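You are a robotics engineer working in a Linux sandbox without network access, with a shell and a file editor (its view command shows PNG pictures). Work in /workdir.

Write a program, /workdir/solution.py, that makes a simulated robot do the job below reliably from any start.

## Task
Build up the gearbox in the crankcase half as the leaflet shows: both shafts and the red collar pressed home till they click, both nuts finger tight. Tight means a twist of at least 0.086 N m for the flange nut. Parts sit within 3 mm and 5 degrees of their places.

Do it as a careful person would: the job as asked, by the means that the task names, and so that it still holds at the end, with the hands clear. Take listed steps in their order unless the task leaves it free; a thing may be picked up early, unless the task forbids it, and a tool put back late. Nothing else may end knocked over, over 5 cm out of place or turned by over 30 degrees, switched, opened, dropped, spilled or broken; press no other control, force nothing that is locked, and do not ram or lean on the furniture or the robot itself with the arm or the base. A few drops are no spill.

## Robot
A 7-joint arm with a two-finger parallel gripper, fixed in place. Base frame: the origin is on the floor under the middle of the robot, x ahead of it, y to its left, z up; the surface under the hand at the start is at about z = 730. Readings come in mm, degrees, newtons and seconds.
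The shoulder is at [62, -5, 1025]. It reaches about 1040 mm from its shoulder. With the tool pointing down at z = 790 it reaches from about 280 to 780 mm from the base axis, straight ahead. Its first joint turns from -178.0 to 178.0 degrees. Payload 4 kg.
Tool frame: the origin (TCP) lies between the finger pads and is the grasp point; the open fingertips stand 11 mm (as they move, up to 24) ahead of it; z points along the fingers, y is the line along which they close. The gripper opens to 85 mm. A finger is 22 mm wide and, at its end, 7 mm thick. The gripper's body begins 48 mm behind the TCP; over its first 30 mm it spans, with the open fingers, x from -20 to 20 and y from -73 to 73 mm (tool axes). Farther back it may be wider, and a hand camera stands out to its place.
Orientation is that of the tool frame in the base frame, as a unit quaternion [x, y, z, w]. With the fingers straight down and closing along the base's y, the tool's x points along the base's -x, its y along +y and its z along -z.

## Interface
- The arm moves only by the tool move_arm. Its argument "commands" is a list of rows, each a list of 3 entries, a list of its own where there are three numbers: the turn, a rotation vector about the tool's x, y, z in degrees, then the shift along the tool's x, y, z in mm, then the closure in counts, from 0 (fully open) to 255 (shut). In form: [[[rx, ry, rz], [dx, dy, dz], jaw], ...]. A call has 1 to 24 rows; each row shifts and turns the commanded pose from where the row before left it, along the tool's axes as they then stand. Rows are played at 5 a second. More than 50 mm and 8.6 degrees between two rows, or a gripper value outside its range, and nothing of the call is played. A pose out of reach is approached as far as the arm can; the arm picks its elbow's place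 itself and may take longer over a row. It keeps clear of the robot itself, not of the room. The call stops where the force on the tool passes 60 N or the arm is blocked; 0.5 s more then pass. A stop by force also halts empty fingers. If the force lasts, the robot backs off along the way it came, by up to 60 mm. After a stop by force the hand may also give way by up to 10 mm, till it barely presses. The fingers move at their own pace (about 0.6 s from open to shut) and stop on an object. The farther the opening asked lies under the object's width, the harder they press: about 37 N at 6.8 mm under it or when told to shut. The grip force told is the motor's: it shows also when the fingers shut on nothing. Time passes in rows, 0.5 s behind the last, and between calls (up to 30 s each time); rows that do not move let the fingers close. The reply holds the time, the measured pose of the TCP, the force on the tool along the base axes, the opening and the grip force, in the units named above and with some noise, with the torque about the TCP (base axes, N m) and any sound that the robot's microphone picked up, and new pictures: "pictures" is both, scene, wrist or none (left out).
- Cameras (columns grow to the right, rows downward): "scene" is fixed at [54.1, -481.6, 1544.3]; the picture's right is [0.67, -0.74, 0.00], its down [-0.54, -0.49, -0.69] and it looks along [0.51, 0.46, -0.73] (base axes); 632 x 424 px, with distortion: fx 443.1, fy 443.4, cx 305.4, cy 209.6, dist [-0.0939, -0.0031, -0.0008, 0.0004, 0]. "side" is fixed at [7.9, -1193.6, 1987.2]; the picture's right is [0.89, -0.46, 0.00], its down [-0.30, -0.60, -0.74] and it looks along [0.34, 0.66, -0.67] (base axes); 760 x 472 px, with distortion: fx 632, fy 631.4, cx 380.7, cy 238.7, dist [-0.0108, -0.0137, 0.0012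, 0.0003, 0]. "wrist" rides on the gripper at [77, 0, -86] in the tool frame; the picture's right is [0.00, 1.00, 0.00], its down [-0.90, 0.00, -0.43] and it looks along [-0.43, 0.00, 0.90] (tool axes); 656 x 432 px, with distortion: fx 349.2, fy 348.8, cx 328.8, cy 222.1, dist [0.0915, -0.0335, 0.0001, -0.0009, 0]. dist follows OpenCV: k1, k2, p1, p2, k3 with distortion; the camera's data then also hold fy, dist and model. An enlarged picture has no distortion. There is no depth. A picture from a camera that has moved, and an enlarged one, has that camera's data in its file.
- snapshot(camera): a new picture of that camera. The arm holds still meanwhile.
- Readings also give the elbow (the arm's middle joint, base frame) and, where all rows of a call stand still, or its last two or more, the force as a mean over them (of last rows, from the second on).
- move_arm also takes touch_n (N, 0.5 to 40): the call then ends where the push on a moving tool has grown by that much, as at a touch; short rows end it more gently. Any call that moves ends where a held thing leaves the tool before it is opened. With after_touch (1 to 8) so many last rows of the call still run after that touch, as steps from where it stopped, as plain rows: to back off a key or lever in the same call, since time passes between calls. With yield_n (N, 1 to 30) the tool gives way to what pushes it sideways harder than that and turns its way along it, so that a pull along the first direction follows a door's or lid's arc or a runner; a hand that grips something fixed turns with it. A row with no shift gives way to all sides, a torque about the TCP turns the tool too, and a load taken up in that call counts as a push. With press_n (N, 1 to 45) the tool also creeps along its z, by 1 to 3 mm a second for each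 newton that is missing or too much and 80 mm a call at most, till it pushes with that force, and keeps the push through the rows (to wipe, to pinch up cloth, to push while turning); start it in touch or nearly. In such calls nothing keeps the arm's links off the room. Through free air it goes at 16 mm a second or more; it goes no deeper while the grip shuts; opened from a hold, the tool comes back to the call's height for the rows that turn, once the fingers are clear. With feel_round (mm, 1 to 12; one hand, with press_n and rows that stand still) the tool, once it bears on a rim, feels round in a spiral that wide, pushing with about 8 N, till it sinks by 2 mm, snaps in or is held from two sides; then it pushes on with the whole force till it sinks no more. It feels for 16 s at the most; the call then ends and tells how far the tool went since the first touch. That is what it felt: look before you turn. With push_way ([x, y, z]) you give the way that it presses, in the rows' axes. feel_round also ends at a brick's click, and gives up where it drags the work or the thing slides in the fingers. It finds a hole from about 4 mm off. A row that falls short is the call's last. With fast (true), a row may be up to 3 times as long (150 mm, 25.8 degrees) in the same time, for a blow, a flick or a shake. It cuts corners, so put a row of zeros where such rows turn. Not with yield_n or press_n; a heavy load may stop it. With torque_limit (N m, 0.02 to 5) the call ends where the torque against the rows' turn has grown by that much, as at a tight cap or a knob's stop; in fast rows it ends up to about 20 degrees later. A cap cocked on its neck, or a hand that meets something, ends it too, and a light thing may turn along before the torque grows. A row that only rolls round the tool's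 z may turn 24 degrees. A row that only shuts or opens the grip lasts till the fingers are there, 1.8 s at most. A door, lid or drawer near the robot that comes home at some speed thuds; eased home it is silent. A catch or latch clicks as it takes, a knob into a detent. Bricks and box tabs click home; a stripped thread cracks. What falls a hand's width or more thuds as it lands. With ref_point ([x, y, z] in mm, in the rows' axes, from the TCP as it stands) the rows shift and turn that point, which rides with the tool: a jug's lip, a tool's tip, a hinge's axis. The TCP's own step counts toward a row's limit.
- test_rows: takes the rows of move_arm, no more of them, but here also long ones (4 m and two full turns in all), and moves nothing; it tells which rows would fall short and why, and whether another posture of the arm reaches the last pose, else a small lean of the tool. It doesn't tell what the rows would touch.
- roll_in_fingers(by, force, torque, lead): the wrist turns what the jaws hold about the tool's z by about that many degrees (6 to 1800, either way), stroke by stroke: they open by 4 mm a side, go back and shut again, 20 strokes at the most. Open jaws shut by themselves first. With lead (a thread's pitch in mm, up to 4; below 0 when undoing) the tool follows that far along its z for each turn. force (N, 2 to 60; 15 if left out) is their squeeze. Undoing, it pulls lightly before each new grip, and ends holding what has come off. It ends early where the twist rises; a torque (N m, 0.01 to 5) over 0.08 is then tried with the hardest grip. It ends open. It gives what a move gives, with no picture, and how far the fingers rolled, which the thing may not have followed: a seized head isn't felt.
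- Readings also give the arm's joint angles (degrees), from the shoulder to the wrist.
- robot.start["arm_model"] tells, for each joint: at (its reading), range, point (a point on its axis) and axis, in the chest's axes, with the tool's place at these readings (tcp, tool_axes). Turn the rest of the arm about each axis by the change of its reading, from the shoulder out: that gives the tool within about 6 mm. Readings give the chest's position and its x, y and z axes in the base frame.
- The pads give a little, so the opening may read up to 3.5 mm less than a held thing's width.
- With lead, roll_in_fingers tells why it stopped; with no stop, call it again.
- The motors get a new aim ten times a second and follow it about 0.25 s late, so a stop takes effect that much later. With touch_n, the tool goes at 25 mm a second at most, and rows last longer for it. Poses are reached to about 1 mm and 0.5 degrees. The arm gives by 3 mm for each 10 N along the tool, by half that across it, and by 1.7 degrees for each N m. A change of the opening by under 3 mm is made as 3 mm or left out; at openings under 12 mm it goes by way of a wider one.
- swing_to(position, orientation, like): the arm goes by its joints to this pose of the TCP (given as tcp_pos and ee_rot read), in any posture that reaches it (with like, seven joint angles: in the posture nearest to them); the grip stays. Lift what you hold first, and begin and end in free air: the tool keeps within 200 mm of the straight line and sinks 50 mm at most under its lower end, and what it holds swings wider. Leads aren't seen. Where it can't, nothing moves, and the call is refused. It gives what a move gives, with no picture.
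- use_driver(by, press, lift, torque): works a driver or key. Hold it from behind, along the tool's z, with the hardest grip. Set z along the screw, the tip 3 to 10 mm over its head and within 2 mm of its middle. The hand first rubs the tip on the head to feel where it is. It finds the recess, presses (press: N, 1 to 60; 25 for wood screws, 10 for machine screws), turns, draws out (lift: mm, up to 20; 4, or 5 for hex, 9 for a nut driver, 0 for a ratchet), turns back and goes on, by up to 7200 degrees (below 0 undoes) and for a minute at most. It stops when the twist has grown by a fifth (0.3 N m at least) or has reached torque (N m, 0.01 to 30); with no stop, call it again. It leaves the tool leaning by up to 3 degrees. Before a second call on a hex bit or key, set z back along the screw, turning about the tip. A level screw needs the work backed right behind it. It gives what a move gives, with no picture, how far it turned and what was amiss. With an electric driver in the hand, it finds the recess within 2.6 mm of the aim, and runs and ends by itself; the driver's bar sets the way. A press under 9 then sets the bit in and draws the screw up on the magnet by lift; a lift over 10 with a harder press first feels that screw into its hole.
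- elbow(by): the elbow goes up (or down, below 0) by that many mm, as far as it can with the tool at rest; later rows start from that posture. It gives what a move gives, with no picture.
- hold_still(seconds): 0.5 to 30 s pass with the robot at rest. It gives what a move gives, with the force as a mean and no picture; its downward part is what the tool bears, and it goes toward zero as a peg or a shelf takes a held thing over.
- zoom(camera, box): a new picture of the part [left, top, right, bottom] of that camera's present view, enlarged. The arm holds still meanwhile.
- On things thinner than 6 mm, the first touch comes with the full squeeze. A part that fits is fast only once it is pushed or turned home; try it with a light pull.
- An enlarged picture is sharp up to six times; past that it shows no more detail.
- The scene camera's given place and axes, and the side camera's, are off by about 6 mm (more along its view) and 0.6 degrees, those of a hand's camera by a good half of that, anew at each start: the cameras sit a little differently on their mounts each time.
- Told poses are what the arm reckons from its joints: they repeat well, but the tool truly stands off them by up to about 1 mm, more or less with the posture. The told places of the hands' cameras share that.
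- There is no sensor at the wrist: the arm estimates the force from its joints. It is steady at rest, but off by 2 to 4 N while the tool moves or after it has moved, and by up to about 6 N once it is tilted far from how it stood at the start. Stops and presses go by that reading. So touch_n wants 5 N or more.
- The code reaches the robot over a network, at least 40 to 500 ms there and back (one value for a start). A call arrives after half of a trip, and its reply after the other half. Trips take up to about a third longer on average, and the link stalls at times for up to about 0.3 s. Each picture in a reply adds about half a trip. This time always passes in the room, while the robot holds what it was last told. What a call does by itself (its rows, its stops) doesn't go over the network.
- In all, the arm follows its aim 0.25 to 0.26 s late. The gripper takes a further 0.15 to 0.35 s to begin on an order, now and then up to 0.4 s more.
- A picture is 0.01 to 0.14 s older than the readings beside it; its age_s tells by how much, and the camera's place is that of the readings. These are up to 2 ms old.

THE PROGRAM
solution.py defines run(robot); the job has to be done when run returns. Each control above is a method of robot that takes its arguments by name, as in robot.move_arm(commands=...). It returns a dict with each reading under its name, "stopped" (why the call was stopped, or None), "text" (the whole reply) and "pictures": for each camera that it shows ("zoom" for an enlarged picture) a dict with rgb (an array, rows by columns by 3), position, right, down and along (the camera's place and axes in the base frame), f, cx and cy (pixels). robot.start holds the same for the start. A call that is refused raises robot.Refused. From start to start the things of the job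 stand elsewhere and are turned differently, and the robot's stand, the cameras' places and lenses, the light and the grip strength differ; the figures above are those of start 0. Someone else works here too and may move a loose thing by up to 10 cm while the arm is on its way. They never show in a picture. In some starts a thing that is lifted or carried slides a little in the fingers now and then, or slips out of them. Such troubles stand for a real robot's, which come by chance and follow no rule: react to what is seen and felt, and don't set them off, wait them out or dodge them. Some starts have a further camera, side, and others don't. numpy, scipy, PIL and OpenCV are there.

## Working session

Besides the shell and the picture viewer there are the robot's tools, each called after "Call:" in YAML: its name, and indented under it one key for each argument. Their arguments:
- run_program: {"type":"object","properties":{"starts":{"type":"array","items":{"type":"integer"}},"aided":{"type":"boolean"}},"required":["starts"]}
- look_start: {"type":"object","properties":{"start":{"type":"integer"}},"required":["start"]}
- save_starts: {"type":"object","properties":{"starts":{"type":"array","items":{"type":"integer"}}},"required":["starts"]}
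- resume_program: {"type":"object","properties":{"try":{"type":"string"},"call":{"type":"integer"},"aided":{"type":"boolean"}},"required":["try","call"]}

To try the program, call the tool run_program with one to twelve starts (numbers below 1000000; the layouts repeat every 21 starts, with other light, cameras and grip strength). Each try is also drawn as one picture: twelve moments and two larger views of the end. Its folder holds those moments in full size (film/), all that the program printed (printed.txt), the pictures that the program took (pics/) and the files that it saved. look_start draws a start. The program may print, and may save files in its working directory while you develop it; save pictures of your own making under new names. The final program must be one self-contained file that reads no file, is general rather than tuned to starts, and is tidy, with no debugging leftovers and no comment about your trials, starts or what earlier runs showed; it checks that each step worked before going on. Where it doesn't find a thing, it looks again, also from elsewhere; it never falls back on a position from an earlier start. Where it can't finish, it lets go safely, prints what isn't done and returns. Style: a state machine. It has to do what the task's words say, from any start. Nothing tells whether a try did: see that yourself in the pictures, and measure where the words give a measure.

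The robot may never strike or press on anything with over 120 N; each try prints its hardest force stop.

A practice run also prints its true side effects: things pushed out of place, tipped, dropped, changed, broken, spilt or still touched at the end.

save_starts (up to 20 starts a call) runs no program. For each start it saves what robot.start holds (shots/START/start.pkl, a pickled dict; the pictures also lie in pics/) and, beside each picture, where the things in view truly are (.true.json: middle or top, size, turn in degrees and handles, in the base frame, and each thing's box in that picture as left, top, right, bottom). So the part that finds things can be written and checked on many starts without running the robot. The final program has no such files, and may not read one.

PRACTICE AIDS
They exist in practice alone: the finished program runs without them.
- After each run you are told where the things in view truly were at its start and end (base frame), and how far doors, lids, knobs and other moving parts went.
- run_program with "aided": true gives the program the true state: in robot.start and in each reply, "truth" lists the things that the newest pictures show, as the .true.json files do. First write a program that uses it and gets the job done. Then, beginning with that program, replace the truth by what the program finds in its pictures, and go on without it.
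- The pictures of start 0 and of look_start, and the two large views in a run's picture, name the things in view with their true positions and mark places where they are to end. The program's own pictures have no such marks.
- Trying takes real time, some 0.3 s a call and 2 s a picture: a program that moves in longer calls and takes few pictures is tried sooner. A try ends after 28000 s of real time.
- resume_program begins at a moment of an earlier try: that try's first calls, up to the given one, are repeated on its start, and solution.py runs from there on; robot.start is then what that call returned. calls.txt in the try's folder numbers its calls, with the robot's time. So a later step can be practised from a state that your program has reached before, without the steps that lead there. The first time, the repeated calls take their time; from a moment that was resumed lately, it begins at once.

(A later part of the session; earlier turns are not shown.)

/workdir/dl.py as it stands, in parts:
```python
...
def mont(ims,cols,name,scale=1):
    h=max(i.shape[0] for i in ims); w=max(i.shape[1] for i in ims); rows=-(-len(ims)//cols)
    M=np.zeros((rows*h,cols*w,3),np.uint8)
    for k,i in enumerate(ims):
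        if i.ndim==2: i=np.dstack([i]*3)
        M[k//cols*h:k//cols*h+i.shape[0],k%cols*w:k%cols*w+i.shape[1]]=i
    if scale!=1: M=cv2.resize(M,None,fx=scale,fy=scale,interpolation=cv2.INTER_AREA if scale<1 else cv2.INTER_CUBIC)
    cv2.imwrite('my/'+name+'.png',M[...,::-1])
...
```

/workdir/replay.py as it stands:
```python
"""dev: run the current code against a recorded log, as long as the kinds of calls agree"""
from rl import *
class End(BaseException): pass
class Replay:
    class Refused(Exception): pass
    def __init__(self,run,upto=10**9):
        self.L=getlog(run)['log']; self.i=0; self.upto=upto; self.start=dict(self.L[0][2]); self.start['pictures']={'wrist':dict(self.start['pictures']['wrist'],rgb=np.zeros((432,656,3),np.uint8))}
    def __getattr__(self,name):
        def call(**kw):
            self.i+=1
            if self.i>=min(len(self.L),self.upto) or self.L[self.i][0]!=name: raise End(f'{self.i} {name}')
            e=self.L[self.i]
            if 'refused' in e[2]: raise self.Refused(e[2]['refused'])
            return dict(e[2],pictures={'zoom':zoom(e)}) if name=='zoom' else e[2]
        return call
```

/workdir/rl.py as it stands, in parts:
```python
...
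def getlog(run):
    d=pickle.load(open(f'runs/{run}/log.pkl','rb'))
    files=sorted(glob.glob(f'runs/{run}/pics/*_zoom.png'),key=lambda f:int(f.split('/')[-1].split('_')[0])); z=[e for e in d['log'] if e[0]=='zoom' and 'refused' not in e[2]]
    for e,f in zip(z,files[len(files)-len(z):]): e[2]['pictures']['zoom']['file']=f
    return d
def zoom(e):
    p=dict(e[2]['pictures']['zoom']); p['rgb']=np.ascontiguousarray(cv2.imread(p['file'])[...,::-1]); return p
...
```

Call:
run_program:
  starts: [16,7,13]

```text
start 16: the program ran to its end; ended at 803 s after 347 calls; force stops 0; side effects: none; picture: runs/019_start16/film.png
truly, at the start (base frame, mm): crankcase half middle [587.0, -33.0, 787.0], turned -88.0 degrees; red ringed bright gear middle [596.0, -276.0, 736.0], turned -154.0 degrees; red ringed dark gear middle [820.0, 264.0, 736.0], turned 72.0 degrees; yellow ringed bright gear middle [575.0, 304.0, 736.0], turned 93.0 degrees; yellow ringed dark gear middle [713.0, -158.0, 736.0], turned -81.0 degrees; green ringed bright gear middle [804.0, -315.0, 736.0], turned -105.0 degrees; green ringed dark gear middle [451.0, 14.0, 736.0], turned -33.0 degrees; blue ringed bright gear middle [474.0, 231.0, 736.0], turned -47.0 degrees; blue ringed dark gear middle [624.0, -196.0, 736.0], turned 40.0 degrees; small bronze spacer middle [568.0, -195.0, 735.0], turned 39.0 degrees; large bronze spacer middle [796.0, 391.0, 735.0], turned 4.0 degrees; distance tube middle [447.0, 146.0, 757.0], turned 7.0 degrees; distance tube middle [476.0, -185.0, 757.0], turned -12.0 degrees; bearing bridge middle [766.0, -11.0, 735.0], turned -94.0 degrees; black oil seal middle [699.0, -425.0, 734.0], turned -134.0 degrees; front sprocket middle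 [383.0, -251.0, 735.0], turned 147.0 degrees
truly, at the end (base frame, mm): crankcase half middle [587.0, -33.0, 787.0], turned -88.0 degrees; red ringed bright gear middle [596.0, -276.0, 736.0], turned -154.0 degrees; red ringed dark gear middle [820.0, 264.0, 736.0], turned 72.0 degrees; yellow ringed bright gear middle [575.0, 304.0, 736.0], turned 93.0 degrees; yellow ringed dark gear middle [443.0, -83.0, 736.0], turned 56.0 degrees; green ringed bright gear middle [804.0, -315.0, 736.0], turned -105.0 degrees; green ringed dark gear middle [451.0, 14.0, 736.0], turned -33.0 degrees; blue ringed bright gear middle [474.0, 231.0, 736.0], turned -47.0 degrees; blue ringed dark gear middle [624.0, -196.0, 736.0], turned 40.0 degrees; small bronze spacer middle [568.0, -195.0, 735.0], turned 39.0 degrees; large bronze spacer middle [796.0, 391.0, 735.0], turned 4.0 degrees; distance tube middle [447.0, 146.0, 757.0], turned 7.0 degrees; distance tube middle [584.0, 50.0, 793.0], turned -165.0 degrees; bearing bridge middle [766.0, -11.0, 735.0], turned -94.0 degrees; black oil seal middle [485.0, -164.0, 734.0], turned -73.0 degrees; front sprocket middle [383.0, -251.0, 735.0], turned 147.0 degrees
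The dark shaft slipped from the fingers.
The bright shaft slipped from the fingers.
The yellow ringed dark gear slipped from the fingers.
The distance tube slipped from the fingers.
The oil seal slipped from the fingers.

start 7: the program ran to its end; ended at 1973 s after 1063 calls; force stops 0; side effects: none; picture: runs/019_start7/film.png
truly, at the start (base frame, mm): crankcase half middle [624.0, 128.0, 787.0], turned -180.0 degrees; red ringed bright gear middle [576.0, -19.0, 736.0], turned -44.0 degrees; red ringed dark gear middle [624.0, 363.0, 736.0], turned -91.0 degrees; yellow ringed bright gear middle [456.0, 362.0, 736.0], turned 75.0 degrees; yellow ringed dark gear middle [586.0, 264.0, 736.0], turned 20.0 degrees; green ringed bright gear middle [669.0, -27.0, 736.0], turned -33.0 degrees; green ringed dark gear middle [544.0, 400.0, 736.0], turned 44.0 degrees; blue ringed bright gear middle [774.0, 410.0, 736.0], turned 175.0 degrees; blue ringed dark gear middle [398.0, -204.0, 736.0], turned -91.0 degrees; small bronze spacer middle [570.0, -199.0, 735.0], turned 24.0 degrees; large bronze spacer middle [451.0, 98.0, 735.0], turned -167.0 degrees; distance tube middle [458.0, 424.0, 757.0], turned -142.0 degrees; distance tube middle [392.0, -17.0, 757.0], turned 137.0 degrees; bearing bridge middle [819.0, -67.0, 735.0], turned -86.0 degrees; black oil seal middle [621.0, -274.0, 734.0], turned 77.0 degrees; front sprocket middle [712.0, -132.0, 735.0], turned -78.0 degrees
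truly, at the end (base frame, mm): crankcase half middle [620.0, 134.0, 787.0], turned -178.0 degrees; red ringed bright gear middle [641.0, 134.0, 768.0], turned 62.0 degrees; red ringed dark gear middle [598.0, 133.0, 768.0], turned -72.0 degrees; yellow ringed bright gear middle [640.0, 135.0, 780.0], turned 85.0 degrees; yellow ringed dark gear middle [598.0, 133.0, 780.0], turned 18.0 degrees; green ringed bright gear middle [641.0, 134.0, 792.0], turned -1.0 degrees; green ringed dark gear middle [599.0, 133.0, 792.0], turned 47.0 degrees; blue ringed bright gear middle [641.0, 135.0, 804.0], turned 106.0 degrees; blue ringed dark gear middle [598.0, 133.0, 804.0], turned 32.0 degrees; small bronze spacer middle [641.0, 135.0, 815.0], turned 133.0 degrees; large bronze spacer middle [599.0, 132.0, 815.0], turned 76.0 degrees; distance tube middle [703.0, 137.0, 793.0], turned -78.0 degrees; distance tube middle [537.0, 131.0, 793.0], turned 137.0 degrees; bearing bridge middle [620.0, 134.0, 826.0], turned -178.0 degrees; black oil seal middle [676.0, 98.0, 748.0], turned 122.0 degrees; front sprocket middle [712.0, -132.0, 735.0], turned -78.0 degrees
The yellow ringed bright gear slipped from the fingers.
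The green ringed dark gear slipped from the fingers.
The green ringed dark gear slipped from the fingers.
The oil seal slipped from the fingers.
Not done: oil seal, flange nut, flange nut, front sprocket, red collar

start 13: the program ran to its end; ended at 2910 s after 1277 calls; force stops 0; side effects: none; picture: runs/019_start13/film.png
truly, at the start (base frame, mm): crankcase half middle [623.0, -127.0, 787.0], turned -97.0 degrees; red ringed bright gear middle [486.0, -144.0, 736.0], turned -132.0 degrees; red ringed dark gear middle [411.0, 168.0, 736.0], turned 70.0 degrees; yellow ringed bright gear middle [427.0, -223.0, 736.0], turned -69.0 degrees; yellow ringed dark gear middle [774.0, -436.0, 736.0], turned 48.0 degrees; green ringed bright gear middle [648.0, -391.0, 736.0], turned 35.0 degrees; green ringed dark gear middle [791.0, 5.0, 736.0], turned -10.0 degrees; blue ringed bright gear middle [443.0, -27.0, 736.0], turned -12.0 degrees; blue ringed dark gear middle [415.0, -376.0, 736.0], turned -10.0 degrees; small bronze spacer middle [480.0, -322.0, 735.0], turned 61.0 degrees; large bronze spacer middle [571.0, 26.0, 735.0], turned -161.0 degrees; distance tube middle [550.0, 177.0, 757.0], turned -169.0 degrees; distance tube middle [668.0, -321.0, 757.0], turned 22.0 degrees; bearing bridge middle [765.0, -162.0, 735.0], turned 95.0 degrees; black oil seal middle [495.0, -424.0, 734.0], turned -178.0 degrees; front sprocket middle [662.0, -477.0, 735.0], turned -58.0 degrees
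truly, at the end (base frame, mm): crankcase half middle [611.0, -129.0, 787.0], turned -101.0 degrees; red ringed bright gear middle [615.0, -108.0, 768.0], turned -115.0 degrees; red ringed dark gear middle [607.0, -150.0, 768.0], turned -176.0 degrees; yellow ringed bright gear middle [615.0, -108.0, 780.0], turned -73.0 degrees; yellow ringed dark gear middle [607.0, -150.0, 780.0], turned 139.0 degrees; green ringed bright gear middle [615.0, -108.0, 792.0], turned 19.0 degrees; green ringed dark gear middle [607.0, -149.0, 792.0], turned 41.0 degrees; blue ringed bright gear middle [615.0, -108.0, 804.0], turned -99.0 degrees; blue ringed dark gear middle [607.0, -149.0, 804.0], turned 87.0 degrees; large bronze spacer middle [607.0, -149.0, 815.0], turned -36.0 degrees; distance tube middle [596.0, -210.0, 793.0], turned -88.0 degrees; distance tube middle [626.0, -47.0, 793.0], turned 20.0 degrees; bearing bridge middle [611.0, -128.0, 826.0], turned -101.0 degrees; black oil seal middle [607.0, -149.0, 835.0], turned 13.0 degrees; front sprocket middle [662.0, -477.0, 735.0], turned -58.0 degrees; bright input shaft middle [615.0, -108.0, 790.0], turned -161.0 degrees
The yellow ringed bright gear slipped from the fingers.
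The yellow ringed bright gear slipped from the fingers.
The yellow ringed bright gear slipped from the fingers.
The green ringed bright gear slipped from the fingers.
The blue ringed bright gear slipped from the fingers.
The oil seal slipped from the fingers.
The flange nut slipped from the fingers.
Not done: flange nut, front sprocket, red collar
```

```bash
cd /workdir && cat sm.py rl.py own.py && for r in 019_start16 019_start7 019_start13; do python3 sm.py $r | sed -E 's/([A-Z]{3})[A-Z_]*@/\1@/g'; done
```

```text
"""dev: summarise a run:  sm.py RUN [from] [to] [-v]"""
import pickle,sys,numpy as np
from scipy.spatial.transform import Rotation
np.set_printoptions(suppress=True,linewidth=200,precision=1)
a=[x for x in sys.argv[1:] if not x.startswith('-')]; V='-v' in sys.argv; F='-f' in sys.argv
d=pickle.load(open(f'runs/{a[0]}/log.pkl','rb')); L=d['log']; lo=int(a[1]) if len(a)>1 else 0; hi=int(a[2]) if len(a)>2 else 10**9
notes={}
for n in d['notes']: notes.setdefault(n[0],[]).append(n[1:])
line=''; part=None; t=0; re_next=False
def fl():
    global line
    if line:
        import re
        st=''.join(w[:2] for w in re.findall(r' ([A-Z_]{4,})@',line))
        if V or '-a' in sys.argv or '[' in line or st not in('FIPICATHCHNE','FIPICATHCHPRCHNE','FIPICATHCHTICHNE','STSUFICA'): print(line)
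        else: print(line.split(':')[0][:4]+'..'+' '.join(re.findall(r'level=(\S+)',line)),end='; ')
    line=''
for i,(name,kw,r) in enumerate(L):
    t=r.get('time_s',t)
    if not lo<=i<=hi: continue
    if V:
        fl()
        if name=='zoom': print(i,'zoom',kw['box'])
        elif 'refused' in r: print(i,name,'REFUSED',r['refused'][:150])
        else:
            o={k:v for k,v in kw.items() if k not in('commands','push_way','orientation','like','position')}
            print(i,name[:4],len(kw.get('commands',[])),o or '','t%.0f'%t,np.array(r['tcp_pos']),'F',np.array(r['force']),'w%.1f'%r['gripper_width'],str(r.get('stopped') or '')[:70],r.get('heard') or '','OOR' if 'out of reach' in r.get('text','') else '')
    elif name!='zoom':
        if 'refused' in r: line+=f' [{i} REFUSED]'
        else:
            if r.get('heard'): line+=f" <{r['heard']}>"
            if r.get('stopped') and 'changed by as much' not in str(r['stopped']) and 'torque asked' not in str(r['stopped']): line+=f" [{i} {str(r['stopped'])[:32]}]"
    for n in notes.get(i,[]):
        if n[0]=='state':
            if n[2]!=part or V or re_next: fl(); part=n[2]; line=f'{part} t{t:.0f}:'
            line+=f' {n[1].upper()}@{i}'; re_next=n[1] in('next','calibrate') and 'SURVEY@1 ' in line or n[1]=='next'
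        elif n[0]=='fit':
            if F or V: line+=f' ({n[1][:14]} {n[2]:.2f} {n[3]:.2f} {n[6] if len(n)>6 else 0:.1f} d{np.linalg.norm(n[4][:3,3]-n[5][:3,3]):.1f})'
        elif n[0]=='level': line+=f' level={n[2]}'
        else: line+=' '+' '.join(f'{x:.2f}' if isinstance(x,float) else str(x) for x in n)
fl()
print()
"""dev: read logs of runs"""
from core import *
from dl import mont,und
import pickle,glob,json,time,sys
np.set_printoptions(suppress=True,linewidth=200,precision=2)
NAMES={'red ringed bright gear':'rb','red ringed dark gear':'rd'}
def getlog(run):
    d=pickle.load(open(f'runs/{run}/log.pkl','rb'))
    files=sorted(glob.glob(f'runs/{run}/pics/*_zoom.png'),key=lambda f:int(f.split('/')[-1].split('_')[0])); z=[e for e in d['log'] if e[0]=='zoom' and 'refused' not in e[2]]
    for e,f in zip(z,files[len(files)-len(z):]): e[2]['pictures']['zoom']['file']=f
    return d
def zoom(e):
    p=dict(e[2]['pictures']['zoom']); p['rgb']=np.ascontiguousarray(cv2.imread(p['file'])[...,::-1]); return p
def rgb(run,i,cam='zoom'):
    return np.ascontiguousarray(cv2.imread(f'runs/{run}/pics/{i:03d}_{cam}.png')[...,::-1])
def pic(run,i,cam='zoom',log=None):
    p=dict(log[i][2]['pictures'][cam]) if log else json.load(open(f'runs/{run}/pics/{i:03d}_{cam}.json'))
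    p['rgb']=rgb(run,i,cam); return p
def plain(p,shade=None):
    return View(p['rgb'],np.array([[p['f'],0,p['cx']],[0,p['f'],p['cy']],[0,0,1]]),told_camera(p),shade)
def tcp(r): return pose_of(r['tcp_pos'],Rotation.from_quat(r['ee_rot']).as_matrix())
def draw(v,shape,pose,k=1,im=None,col=(0,255,255)):
    im=cv2.resize(v.rgb,None,fx=k,fy=k,interpolation=cv2.INTER_CUBIC) if im is None else im; s=v.aspect(shape,pose,1500)
    for u,w,_ in zip(*v.project(s.edges[:,:3],pose)): cv2.circle(im,(int((u+.5)*k*4-2),int((w+.5)*k*4-2)),3,col,-1,cv2.LINE_AA,2)
    return im
"""dev: replay a run with its own program up to a call, and keep the job's state for the current code"""
import sys,importlib.util,pickle,os,numpy as np
from replay import Replay,End
import core
def own(run,upto,state=None):
    """The job as it was when call upto+1 was about to be made (or on entering a state after call upto)."""
    f=f'runs/{run}/job_{upto}_{state}.pkl'
    if not os.path.exists(f):
        spec=importlib.util.spec_from_file_location('sol',f'runs/{run}/solution.py'); S=importlib.util.module_from_spec(spec); sys.modules['sol']=S; spec.loader.exec_module(S)
        r=Replay(run,upto+1); j=S.Job(r)
        if state:
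            g=getattr(S.Job,state)
            def stop(self):
                if r.i>=upto: raise End('state')
                return g(self)
            setattr(S.Job,state,stop)
        try: j.run()
        except End as e: print('end',e)
        names=[s.part.name+str(s.x) for s in S.leaflet()]; a=j.arm
        pickle.dump(dict(steps=[names.index(s.part.name+str(s.x)) for s in j.steps],solids=len(j.built.solids),taken=j.bench.taken,pictures=j.pictures,
            around=[('BLOCK' if s is S.BLOCK else 'TUBE' if s is S.TUBE.shape else 'BRIGHT_SHAFT',p) for s,p in j.around],visits={k.name:v for k,v in j.visits.items()},
            job={k:getattr(j,k) for k in('case','found','hint','astray','in_hand','misses','let_go','level','driven')},
            arm={k:getattr(a,k) for k in('jaw','load','held_width','table_shade','pose','width','mount','mount_error','frame_shift')}),open(f,'wb'))
    d=pickle.load(open(f,'rb')); r=Replay(run); r.i=upto; j=core.Job(r); L=core.leaflet()
    j.steps=[L[i] for i in d['steps']]; vars(j).update(d['job']); vars(j.arm).update(d['arm']); j.bench.taken=d['taken']; j.pictures=d['pictures']; j.views=[j.arm.view(p) for p in j.pictures]
    j.visits.update({core.State[k]:v for k,v in d['visits'].items()})
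    j.around=[(getattr(getattr(core,n),'shape',getattr(core,n)),p) for n,p in d['around']]
    for s in L:
        if len(j.built.solids)<d['solids']: j.built=j.built.joined(s.part.shape,s.x,s.seat)
    return j
dark..; dark shaft t48: FIN@29 PIC@32 CAR@37 DROP dark shaft CHE@42 level=None level=None FIN@50 PIC@53 CAR@60 THR@66 CHE@71 level=2.0 PRE@76 <snap> CHE@86 level=1.5 NEX@92
bright shaft t187: FIN@92 PIC@95 CAR@100 DROP bright shaft CHE@105 level=None level=None FIN@113 PIC@117 CAR@124 SET@127 FIN@131 PIC@136 CAR@145 THR@151 UNB@153 CAR@155 THR@160 UNB@162 CAR@164 THR@170 CHE@175 level=2.25 PRE@180 <snap> CHE@188 level=1.5 NEX@194
yellow ringed dark gear t436: FIN@194 PIC@197 CAR@203 DROP yellow ringed dark gear CHE@208 level=None level=None FIN@216 PIC@219 CAR@226 THR@230 READY 0.28 SET@230
distance tube t534: FIN@234 PIC@239 CAR@244 DROP distance tube CHE@249 level=None level=None FIN@257 PIC@260 CAR@267 UNB@271 CAR@273 SET@275 FIN@279 PIC@284 CAR@289 THR@293 CHE@301 level=0.0 NEX@306
oil seal t702: FIN@306 PIC@309 CAR@314 DROP oil seal CHE@319 level=None level=None FIN@327 PIC@330 CAR@337 THR@341 READY 0.05 SET@341
 t798: FIN@345

dark..; dark..1.5 0.25; brig..1.5 0.5; red ringed bright gear t171: FIN@110 PIC@113 FIN@120 PIC@125 CAR@130 THR@134 CHE@143 level=1.0 NEX@148
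red ..0.75; yellow ringed bright gear t286: FIN@172 PIC@175 CAR@180 DROP yellow ringed bright gear <thud> CHE@184 level=None level=None FIN@191 SUR@207 FIN@225 CHE@225 level=None level=None FIN@231 RUM@239 PIC@253 DRA@263 FIN@272 RUM@281 PIC@295 CAR@305 SET@308 FIN@312 PIC@317 CAR@323 THR@327 CHE@335 level=-1.0 NEX@341
yell..0.5; gree..-0.5; green ringed dark gear t710: FIN@390 PIC@393 CAR@398 <thud> [400 stopped in row 6: the held thing] CHE@400 level=None level=None FIN@407 PIC@410 CAR@415 [416 stopped in row 8: the held thing] CHE@416 level=None level=None FIN@424 PIC@427 CAR@433 THR@437 CHE@446 level=0.0 NEX@451
blue..0.25; blue ringed dark gear t866: FIN@478 PIC@481 CAR@486 THR@490 CHE@496 level=6.5 MES@501 CHE@508 level=-0.5 NEX@513
dist..0.0; dist..-0.75; small spacer t1028: FIN@566 PIC@569 CAR@575 THR@579 [586 stopped in row 3: it sank and be] CHE@587 level=-0.75 NEX@592
larg..0.75; bearing bridge t1126: FIN@613 PIC@616 RAK@616 DRA@616 FIN@625 PIC@629 CAR@634 THR@638 CHE@647 level=-0.5 NEX@652
oil seal t1237: FIN@652 PIC@655 CAR@661 DROP oil seal <thud> CHE@665 level=None level=None FIN@672 SUR@688 FIN@706 CHE@706 level=None level=None FIN@712 RUM@724 SUR@759 FIN@783 CHE@783 level=None level=None FIN@789 RUM@801 SUR@864 FIN@882 CHE@882 level=None level=None FIN@888 RUM@900 SUR@935 FIN@959 CHE@959 level=None level=None FIN@965 RUM@977 SUR@1026 FIN@1044 CHE@1044 level=None level=None FIN@1050 RUM@1062 FIN@1062

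dark..; dark..2.0 1.25; brig..2.25 1.25; red ..0.5; red ringed dark gear t247: FIN@129 PIC@132 FIN@138 PIC@143 CAR@149 THR@153 CHE@162 level=-0.25 NEX@167
yellow ringed bright gear t334: FIN@167 PIC@170 CAR@176 DROP yellow ringed bright gear <thud> CHE@180 level=None level=None FIN@187 SUR@203 FIN@221 CHE@221 level=None level=None FIN@227 RUM@239 PIC@253 [263 stopped in row 9: the held thing] CHE@263 level=None level=None FIN@271 SUR@287 FIN@311 CHE@311 level=None level=None FIN@317 RUM@329 PIC@343 CAR@351 [353 stopped in row 3: the held thing] CHE@353 level=None level=None FIN@360 PIC@375 CAR@380 THR@384 CHE@388 level=0.5 NEX@393
yell..-0.25; green ringed bright gear t842: FIN@418 PIC@421 CAR@426 [427 stopped in row 8: the held thing] CHE@427 level=None level=None FIN@435 PIC@438 CAR@444 THR@448 CHE@454 level=1.0 NEX@459
green ringed dark gear t931: FIN@459 PIC@462 CAR@467 THR@471 CHE@477 level=7.5 MES@483 CHE@491 level=1.25 NEX@496
blue ringed bright gear t1012: FIN@496 PIC@499 CAR@505 [506 stopped in row 8: the held thing] CHE@506 level=None level=None FIN@513 PIC@516 CAR@521 THR@525 CHE@529 level=1.0 NEX@534
blue..-0.25; dist..1.75; dist..-0.25; small spacer t1254: FIN@611 PIC@614 CAR@619 THR@623 [628 stopped in row 3: it sank and be] CHE@629 level=1.0 NEX@634
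larg..0.0; bear..-0.25; oil seal t1408: FIN@685 PIC@688 CAR@693 DROP oil seal <thud> CHE@697 level=None level=None FIN@704 SUR@721 FIN@739 CHE@739 level=None level=None FIN@745 RUM@757 PIC@771 CAR@781 SET@784 FIN@788 PIC@793 CAR@798 THR@802 [806 stopped in row 3: it sank and be] CHE@807 level=1.25 NEX@812
flange nut t1674: FIN@812 PIC@815 CAR@820 DROP flange nut <thud> CHE@824 level=None level=None FIN@831 PIC@834 CAR@839 THR@843 CHE@848 level=7.5 TIG@853 CHE@864 level=-0.25 NEX@869
flange nut t1968: FIN@869 SUR@881 FIN@899 FIN@899 RUM@911 SUR@967 FIN@992 FIN@992 RUM@1004 SUR@1067 FIN@1085 FIN@1085 RUM@1097 SUR@1160 FIN@1185 FIN@1185 RUM@1196 SUR@1246 FIN@1264 FIN@1264 RUM@1276 FIN@1276
```

View /workdir/runs/019_start13/film.png

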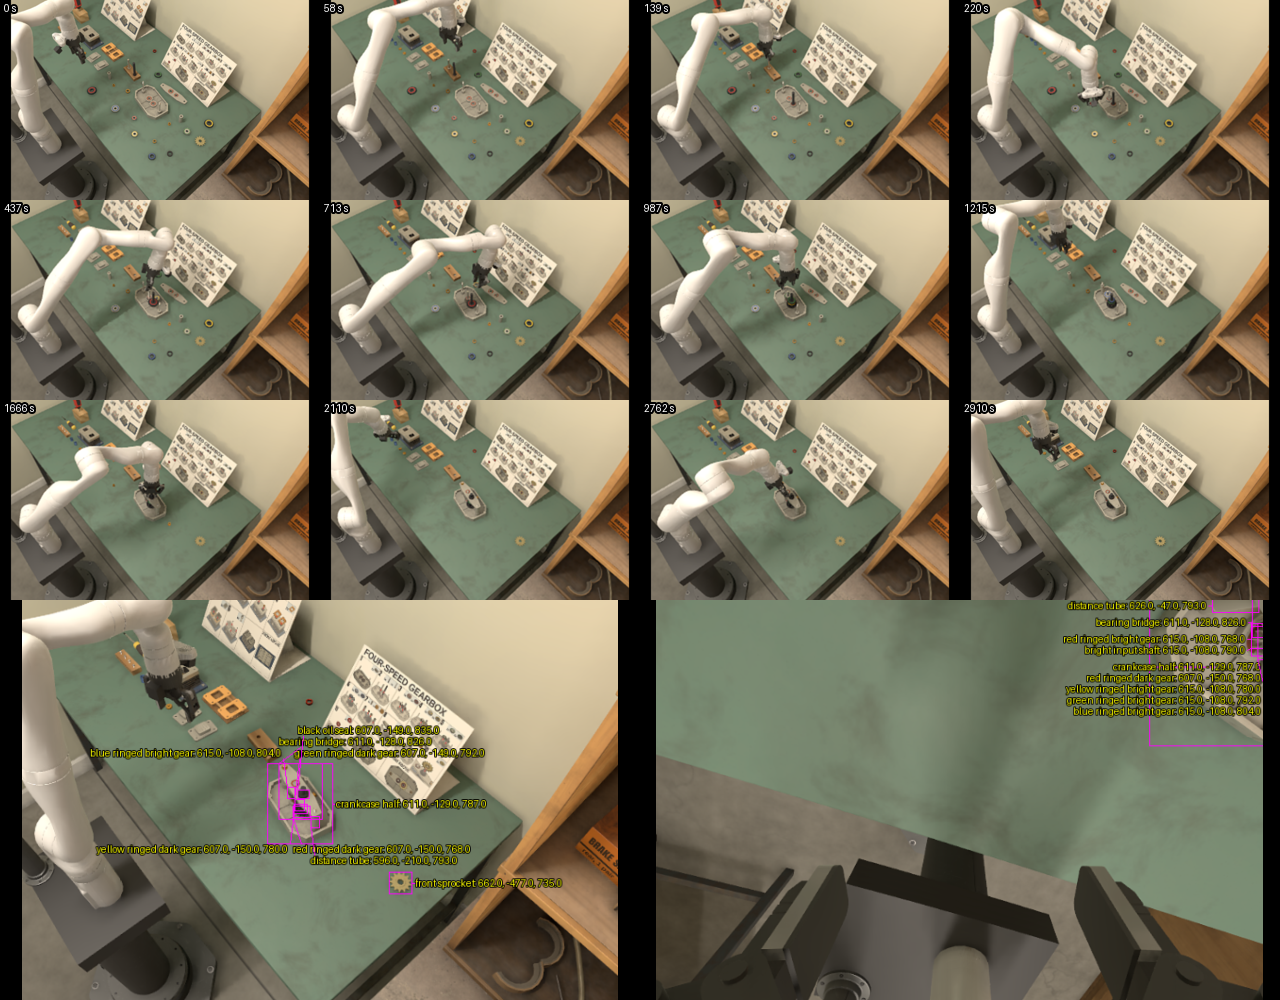

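```bash
cd /workdir && cat dl.py | head -40; python3 sm.py 019_start7 724 765 -f | cut -c1-1500; python3 sm.py 019_start13 911 967 -f | cut -c1-1500
```

```text
import pickle, cv2, numpy as np
from lib0 import View
def load(n):
    d=pickle.load(open(f'runs/010_start{n}/data.pkl','rb'))
    for e in d['data']:
        e['pic']['rgb']=cv2.imdecode(np.frombuffer(e['pic']['png'],np.uint8),1)
    return d
def mont(ims,cols,name,scale=1):
    h=max(i.shape[0] for i in ims); w=max(i.shape[1] for i in ims); rows=-(-len(ims)//cols)
    M=np.zeros((rows*h,cols*w,3),np.uint8)
    for k,i in enumerate(ims):
        if i.ndim==2: i=np.dstack([i]*3)
        M[k//cols*h:k//cols*h+i.shape[0],k%cols*w:k%cols*w+i.shape[1]]=i
    if scale!=1: M=cv2.resize(M,None,fx=scale,fy=scale,interpolation=cv2.INTER_AREA if scale<1 else cv2.INTER_CUBIC)
    cv2.imwrite('my/'+name+'.png',M[...,::-1])
def und(pic,rows=432):
    if 'dist' not in pic: return pic
    K=np.array([[pic['f'],0,pic['cx']],[0,pic['fy'],pic['cy']],[0,0,1]]); K2=K.copy(); K2[0,0]=K2[1,1]=pic['f']*1.06
    q={k:v for k,v in pic.items() if k not in('dist','fy','model')}; q['rgb']=cv2.undistort(pic['rgb'],K,np.array(pic['dist'],float),None,K2)[:rows]; q['f']=K2[0,0]; return q
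 (oil seal 0.60 1.00 0.2 d1.9)
oil seal t1331: RUMMAGE@724 (oil seal 1.27 0.99 0.0 d3.4) (oil seal 1.20 0.95 0.1 d1.3) (oil seal 1.19 0.99 0.3 d2.7) (oil seal 0.93 0.89 0.0 d3.8) (oil seal 0.94 0.98 0.0 d4.2) (oil seal 0.60 0.86 0.0 d0.9) (oil seal 0.78 0.94 0.0 d3.0) (oil seal 0.66 0.99 0.0 d5.5) (oil seal 0.56 1.00 0.0 d0.3) (oil seal 0.60 0.96 0.0 d1.9) (oil seal 0.66 0.66 0.0 d1.8) (oil seal 0.28 0.62 0.0 d0.4) (oil seal 0.66 0.77 0.0 d2.6) (oil seal 0.64 0.74 0.0 d3.1) (oil seal 0.50 0.57 0.0 d1.6) (oil seal 0.51 0.57 0.0 d1.4) (oil seal 0.63 0.68 0.0 d0.9) (oil seal 0.50 0.68 0.0 d1.9) (oil seal 0.48 0.54 0.1 d3.1) (oil seal 0.71 0.40 0.2 d4.4) (oil seal 0.51 0.55 0.2 d1.6) (oil seal 0.63 0.62 0.0 d1.4) (oil seal 0.73 0.80 0.0 d2.8) (oil seal 0.68 0.75 0.0 d1.0) (oil seal 0.67 0.66 0.0 d0.8) (oil seal 0.65 0.73 0.0 d0.9) (oil seal 0.63 0.70 0.1 d1.8) (oil seal 0.50 0.54 0.2 d1.3) (oil seal 0.46 0.70 0.0 d1.6) (oil seal 0.65 0.75 0.0 d3.4) (oil seal 0.51 0.54 0.0 d2.2) (oil seal 0.50 0.54 0.2 d2.3) SURVEY@759

 (flange nut 0.42 1.00 0.3 d0.8)
flange nut t2024: RUMMAGE@911 (flange nut 0.80 0.96 0.0 d4.5) (flange nut 1.19 0.99 0.1 d13.6) (flange nut 0.84 0.52 0.3 d10.5) (flange nut 0.69 0.60 0.0 d3.3) (flange nut 0.81 0.74 0.0 d10.1) (flange nut 0.84 0.86 0.1 d13.4) (flange nut 0.59 0.21 0.3 d3.0) (flange nut 0.71 0.40 0.3 d3.9) (flange nut 0.93 0.42 0.0 d5.5) (flange nut 0.63 0.00 0.4 d2.0) (flange nut 0.44 0.95 0.0 d0.9) (flange nut 0.45 0.75 0.0 d0.3) (flange nut 0.63 0.99 0.5 d4.6) (flange nut 0.55 0.89 0.5 d6.6) (flange nut 0.69 0.88 0.6 d5.4) (flange nut 0.57 0.77 0.7 d3.2) (flange nut 0.61 0.76 0.8 d8.0) (flange nut 0.68 0.99 0.6 d8.3) (flange nut 0.67 0.96 0.6 d10.0) (flange nut 0.63 0.82 0.6 d9.5) (flange nut 0.63 0.80 0.6 d7.4) (flange nut 0.67 0.88 0.6 d8.7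) (flange nut 0.40 0.97 0.6 d0.4) (flange nut 0.45 0.96 0.6 d0.6) (flange nut 0.64 0.99 0.5 d1.0) (flange nut 0.61 0.91 0.6 d3.8) (flange nut 0.69 0.85 0.6 d5.5) (flange nut 0.70 0.97 0.6 d7.9) (flange nut 0.59 0.85 0.6 d10.2) (flange nut 0.58 0.80 0.7 d8.4) (flange nut 0.64 0.91 0.5 d8.2) (flange nut 0.62 0.72 0.7 d9.0) (flange nut 0.61 0.81 0.6 d8.4) (flange nut 0.69 0.86 0.6 d8.1) (flange nut 0.44 0.95 0.6 d0.5) SURVEY@967
```

```bash
cd /workdir && cat > t44.py <<'E'
from rl import *
ims=[]
for run,lo,hi in (('019_start7',724,736),('019_start13',911,923)):
    d=getlog(run); L=d['log']
    z=[i for i in range(lo,hi) if L[i][0]=='zoom'][:3]
    for i in z: ims.append(zoom(L[i])['rgb']); print(run,i,ims[-1].shape)
mont([ims[i] for i in (0,3,1,4,2,5)],2,'a')
E
python3 t44.py
```

```text
019_start7 724 (437, 656, 3)
019_start7 726 (437, 656, 3)
019_start7 728 (437, 656, 3)
019_start13 911 (437, 656, 3)
019_start13 913 (437, 656, 3)
019_start13 915 (437, 656, 3)
```

View /workdir/my/a.png

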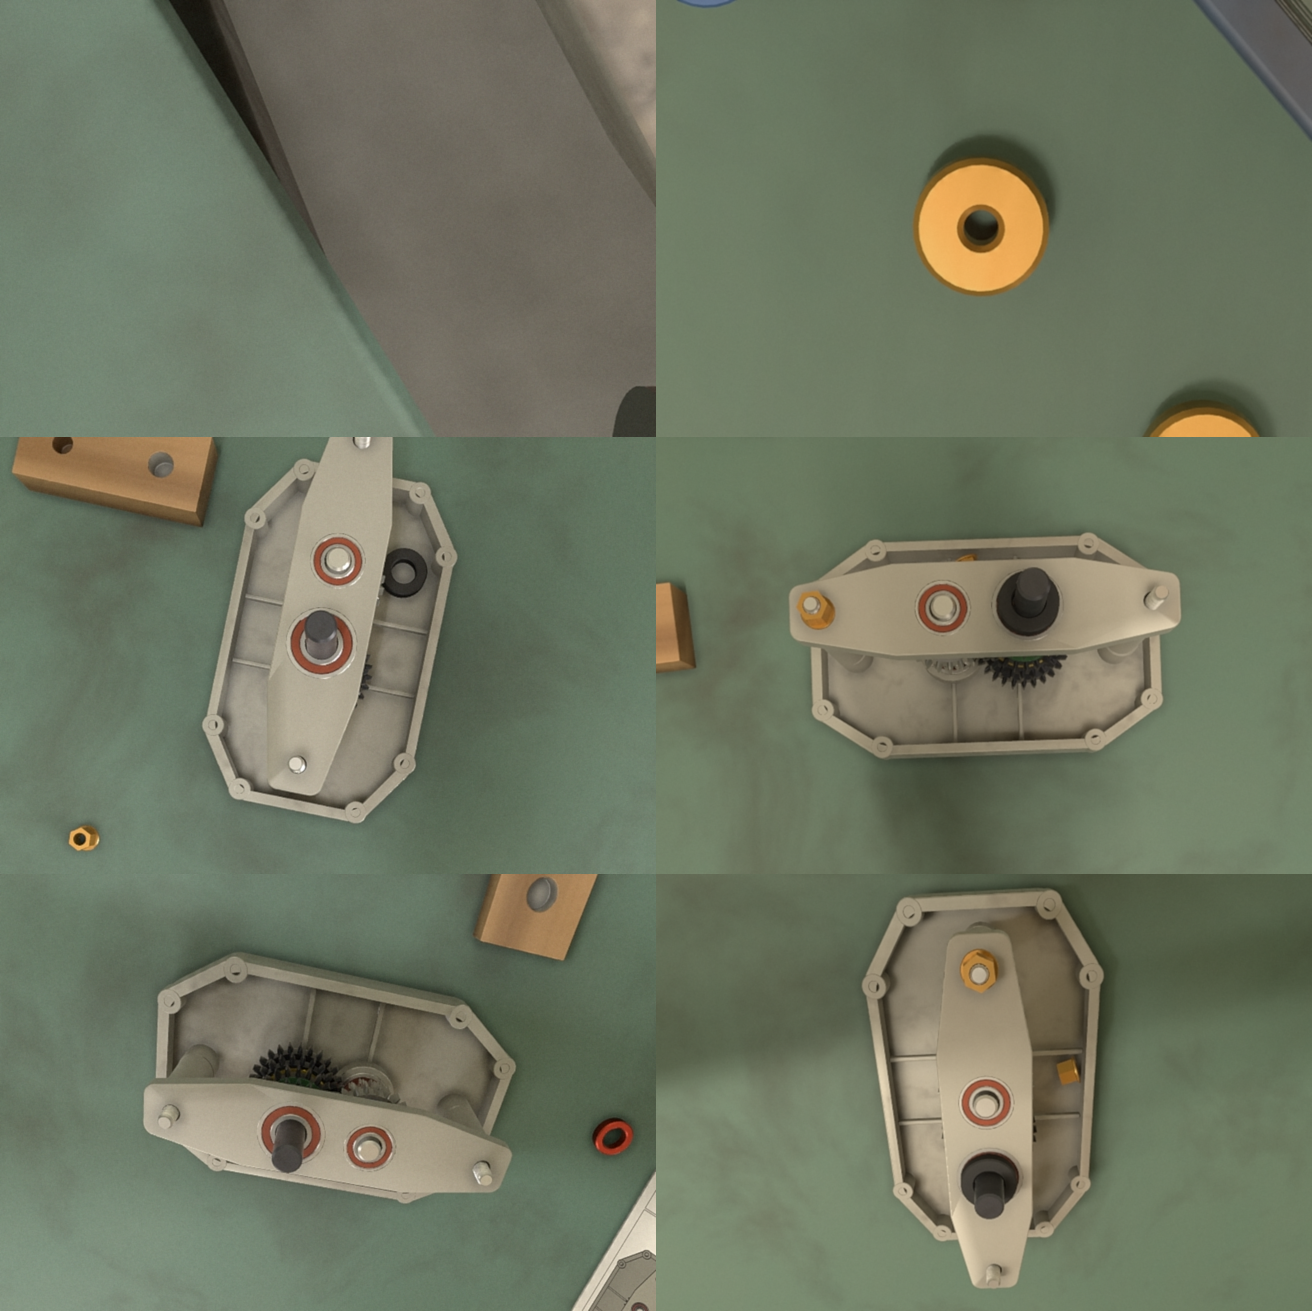

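```bash
cd /workdir && python3 sm.py 019_start16 145 172 -v | cut -c1-220; python3 sm.py 019_start16 266 276 -v | cut -c1-220; cat dev_pack.py replay.py
```

```text
145 move 14 {'touch_n': 20} t318 [444.2 414.7 792.6] F [ 1.2  1.  -1. ] w12.0   
bright shaft t318: CARRY@145
146 move 8  t321 [443.5 414.6 954.9] F [ 0.7  1.  -0.5] w12.0   
147 move 18  t325 [511.4 498.1 954.7] F [-0.8  0.   0.1] w12.0   
148 zoom [171, 192, 498, 411]
 (bright shaft 0.94 0.85 0.7 d0.5) (bright shaft 1.00 0.85 0.8 d0.8) (bright shaft 0.96 0.84 0.7 d0.2)
149 move 18  t330 [588.3 -33.3 955. ] F [ 1.8  0.8 -2.5] w12.0   
150 zoom [125, 0, 530, 270]
 (case 0.00 0.00 0.0 d0.0)
151 zoom [171, 192, 498, 410]
 (bright shaft 0.88 0.89 0.5 d0.8) (bright shaft 1.11 0.89 0.5 d0.8) (bright shaft 0.88 0.88 0.5 d0.2) (bright shaft 1.12 0.83 0.4 d4.2) (bright shaft 0.75 0.74 0.4 d2.0) (bright shaft 1.07 0.75 0.4 d3.8) (bright shaft 0
bright shaft t330: THREAD@151
152 move 12 {'touch_n': 9} t338 [588.  -32.1 863.2] F [ 0.9  3.3 -1.4] w12.0 stopped in row 11: the force on the tool changed by as much as was ask  
153 move 3 {'touch_n': 9} t339 [588.  -32.1 861.7] F [-0.2  3.5 -1.2] w12.0 stopped in row 2: the force on the tool changed by as much as was aske  
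bright shaft t339: UNBLOCK@153
154 move 7  t341 [588.1 -33.  955.5] F [ 1.2  1.9 -0.8] w12.0   
155 swin 0  t350 [ 459.4  -24.5 1040.1] F [ 0.   0.7 -1.1] w12.0   
bright shaft t350: CARRY@155
156 move 14  t353 [ 585.4 -378.7  954.6] F [-1.5  0.2 -0.1] w12.0   
157 zoom [171, 194, 498, 412]
 (bright shaft 0.95 0.51 0.5 d1.1) (bright shaft 1.10 0.52 0.5 d1.7) (bright shaft 0.95 0.51 0.5 d0.9)
158 move 20  t359 [587.2 -33.6 955. ] F [ 1.5  2.2 -1.9] w12.0   
159 zoom [125, 0, 530, 270]
 (case 0.00 0.00 0.0 d0.0)
160 zoom [172, 192, 497, 410]
 (bright shaft 0.85 0.88 0.5 d0.6) (bright shaft 1.10 0.88 0.5 d0.7) (bright shaft 0.86 0.88 0.5 d0.3) (bright shaft 1.13 0.82 0.4 d2.9) (bright shaft 0.72 0.85 0.4 d1.4) (bright shaft 1.04 0.71 0.4 d3.4) (bright shaft 0
bright shaft t359: THREAD@160
161 move 12 {'touch_n': 9} t367 [587.6 -32.5 857. ] F [1.4 1.6 0.9] w12.0 stopped in row 11: the force on the tool changed by as much as was ask  
162 move 3 {'touch_n': 9} t368 [587.6 -32.6 857. ] F [1.5 2.  0.9] w12.0 stopped in row 2: the force on the tool changed by as much as was aske  
bright shaft t368: UNBLOCK@162
163 move 7  t370 [588.3 -33.1 955.9] F [ 0.7  2.2 -1.4] w12.0   
164 swin 0  t378 [ 459.6  -24.9 1040.1] F [ 0.3  0.7 -0.9] w12.0   
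bright shaft t378: CARRY@164
165 move 14  t382 [ 586.  -377.7  953.7] F [ 0.4 -0.3 -0.2] w12.0   
166 zoom [171, 193, 498, 411]
 (bright shaft 0.93 0.50 0.5 d0.3) (bright shaft 1.10 0.50 0.5 d0.7) (bright shaft 0.92 0.50 0.5 d0.7) (bright shaft 1.01 0.46 0.4 d3.2) (bright shaft 0.68 0.47 0.4 d0.9) (bright shaft 0.94 0.51 0.4 d3.1) (bright shaft 0
167 move 2  t385 [ 586.4 -378.1  959. ] F [ 0.4  1.  -0.2] w12.0   
168 move 15  t389 [584.1  11.  957.8] F [ 0.  -1.5 -0.6] w12.0   
169 zoom [125, 0, 530, 270]
 (case 1.49 1.00 0.3 d0.3)
170 zoom [175, 195, 496, 409]
 (bright shaft 0.90 0.95 0.4 d0.9) (bright shaft 0.93 0.95 0.4 d1.3) (bright shaft 0.89 0.94 0.4 d0.3) (bright shaft 0.94 0.84 0.2 d3.5) (bright shaft 0.74 0.81 0.2 d0.8) (bright shaft 0.87 0.79 0.2 d2.2) (bright shaft 0
bright shaft t389: THREAD@170
171 move 12 {'touch_n': 9} t397 [585.6  10.3 837.9] F [-0.6 -0.9  0.1] w12.0   
172 move 2  t398 [585.6  10.4 838.3] F [-0.9 -1.   0.2] w12.0   

266 move 1  t606 [428.9 392.9 757.7] F [0.  0.  0.5] w20.8   
267 move 14 {'touch_n': 20} t610 [429.3 393.1 792.7] F [-1.4 -0.2 -0.6] w20.8   
distance tube t610: CARRY@267
268 move 8  t613 [427.6 393.  912.6] F [-1.1  0.6 -0.9] w20.8   OOR
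269 move 3  t614 [427.9 391.1 921.6] F [ 0.6 -0.8 -0.3] w20.8   OOR
270 move 2  t615 [428.  390.9 921.7] F [ 0.6 -0.4  0.1] w20.8   OOR
271 move 2  t616 [428.1 390.9 922. ] F [ 0.6 -0.4  0.1] w20.8   OOR
distance tube t616: UNBLOCK@271
272 move 2  t618 [427.2 390.6 926.3] F [ 0.5  0.4 -1. ] w20.8   
273 swin 0  t622 [ 436.1  136.7 1039.6] F [-1.1  0.1  0.1] w20.8   
distance tube t622: CARRY@273
274 move 10  t626 [510.4 392.5 927.4] F [-0.1  0.7  0.1] w20.8   
275 zoom [195, 199, 476, 386]
 (distance tube 1.02 0.99 0.8 d0.8) (distance tube 1.28 0.98 0.8 d0.9) (distance tube 1.02 0.99 0.8 d0.1)
distance tube t626: SET_DOWN@275
276 move 17  t631 [499.6 351.1 926. ] F [ 0.7  1.7 -0.9] w20.8   

import pickle, time
def pack(pic):
    d=dict(pic); d['png']=cv2.imencode('.png',d.pop('rgb'))[1].tobytes(); return d
"""dev: run the current code against a recorded log, as long as the kinds of calls agree"""
from rl import *
class End(BaseException): pass
class Replay:
    class Refused(Exception): pass
    def __init__(self,run,upto=10**9):
        self.L=getlog(run)['log']; self.i=0; self.upto=upto; self.start=dict(self.L[0][2]); self.start['pictures']={'wrist':dict(self.start['pictures']['wrist'],rgb=np.zeros((432,656,3),np.uint8))}
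    def __getattr__(self,name):
        def call(**kw):
            self.i+=1
            if self.i>=min(len(self.L),self.upto) or self.L[self.i][0]!=name: raise End(f'{self.i} {name}')
            e=self.L[self.i]
            if 'refused' in e[2]: raise self.Refused(e[2]['refused'])
            return dict(e[2],pictures={'zoom':zoom(e)}) if name=='zoom' else e[2]
        return call
```

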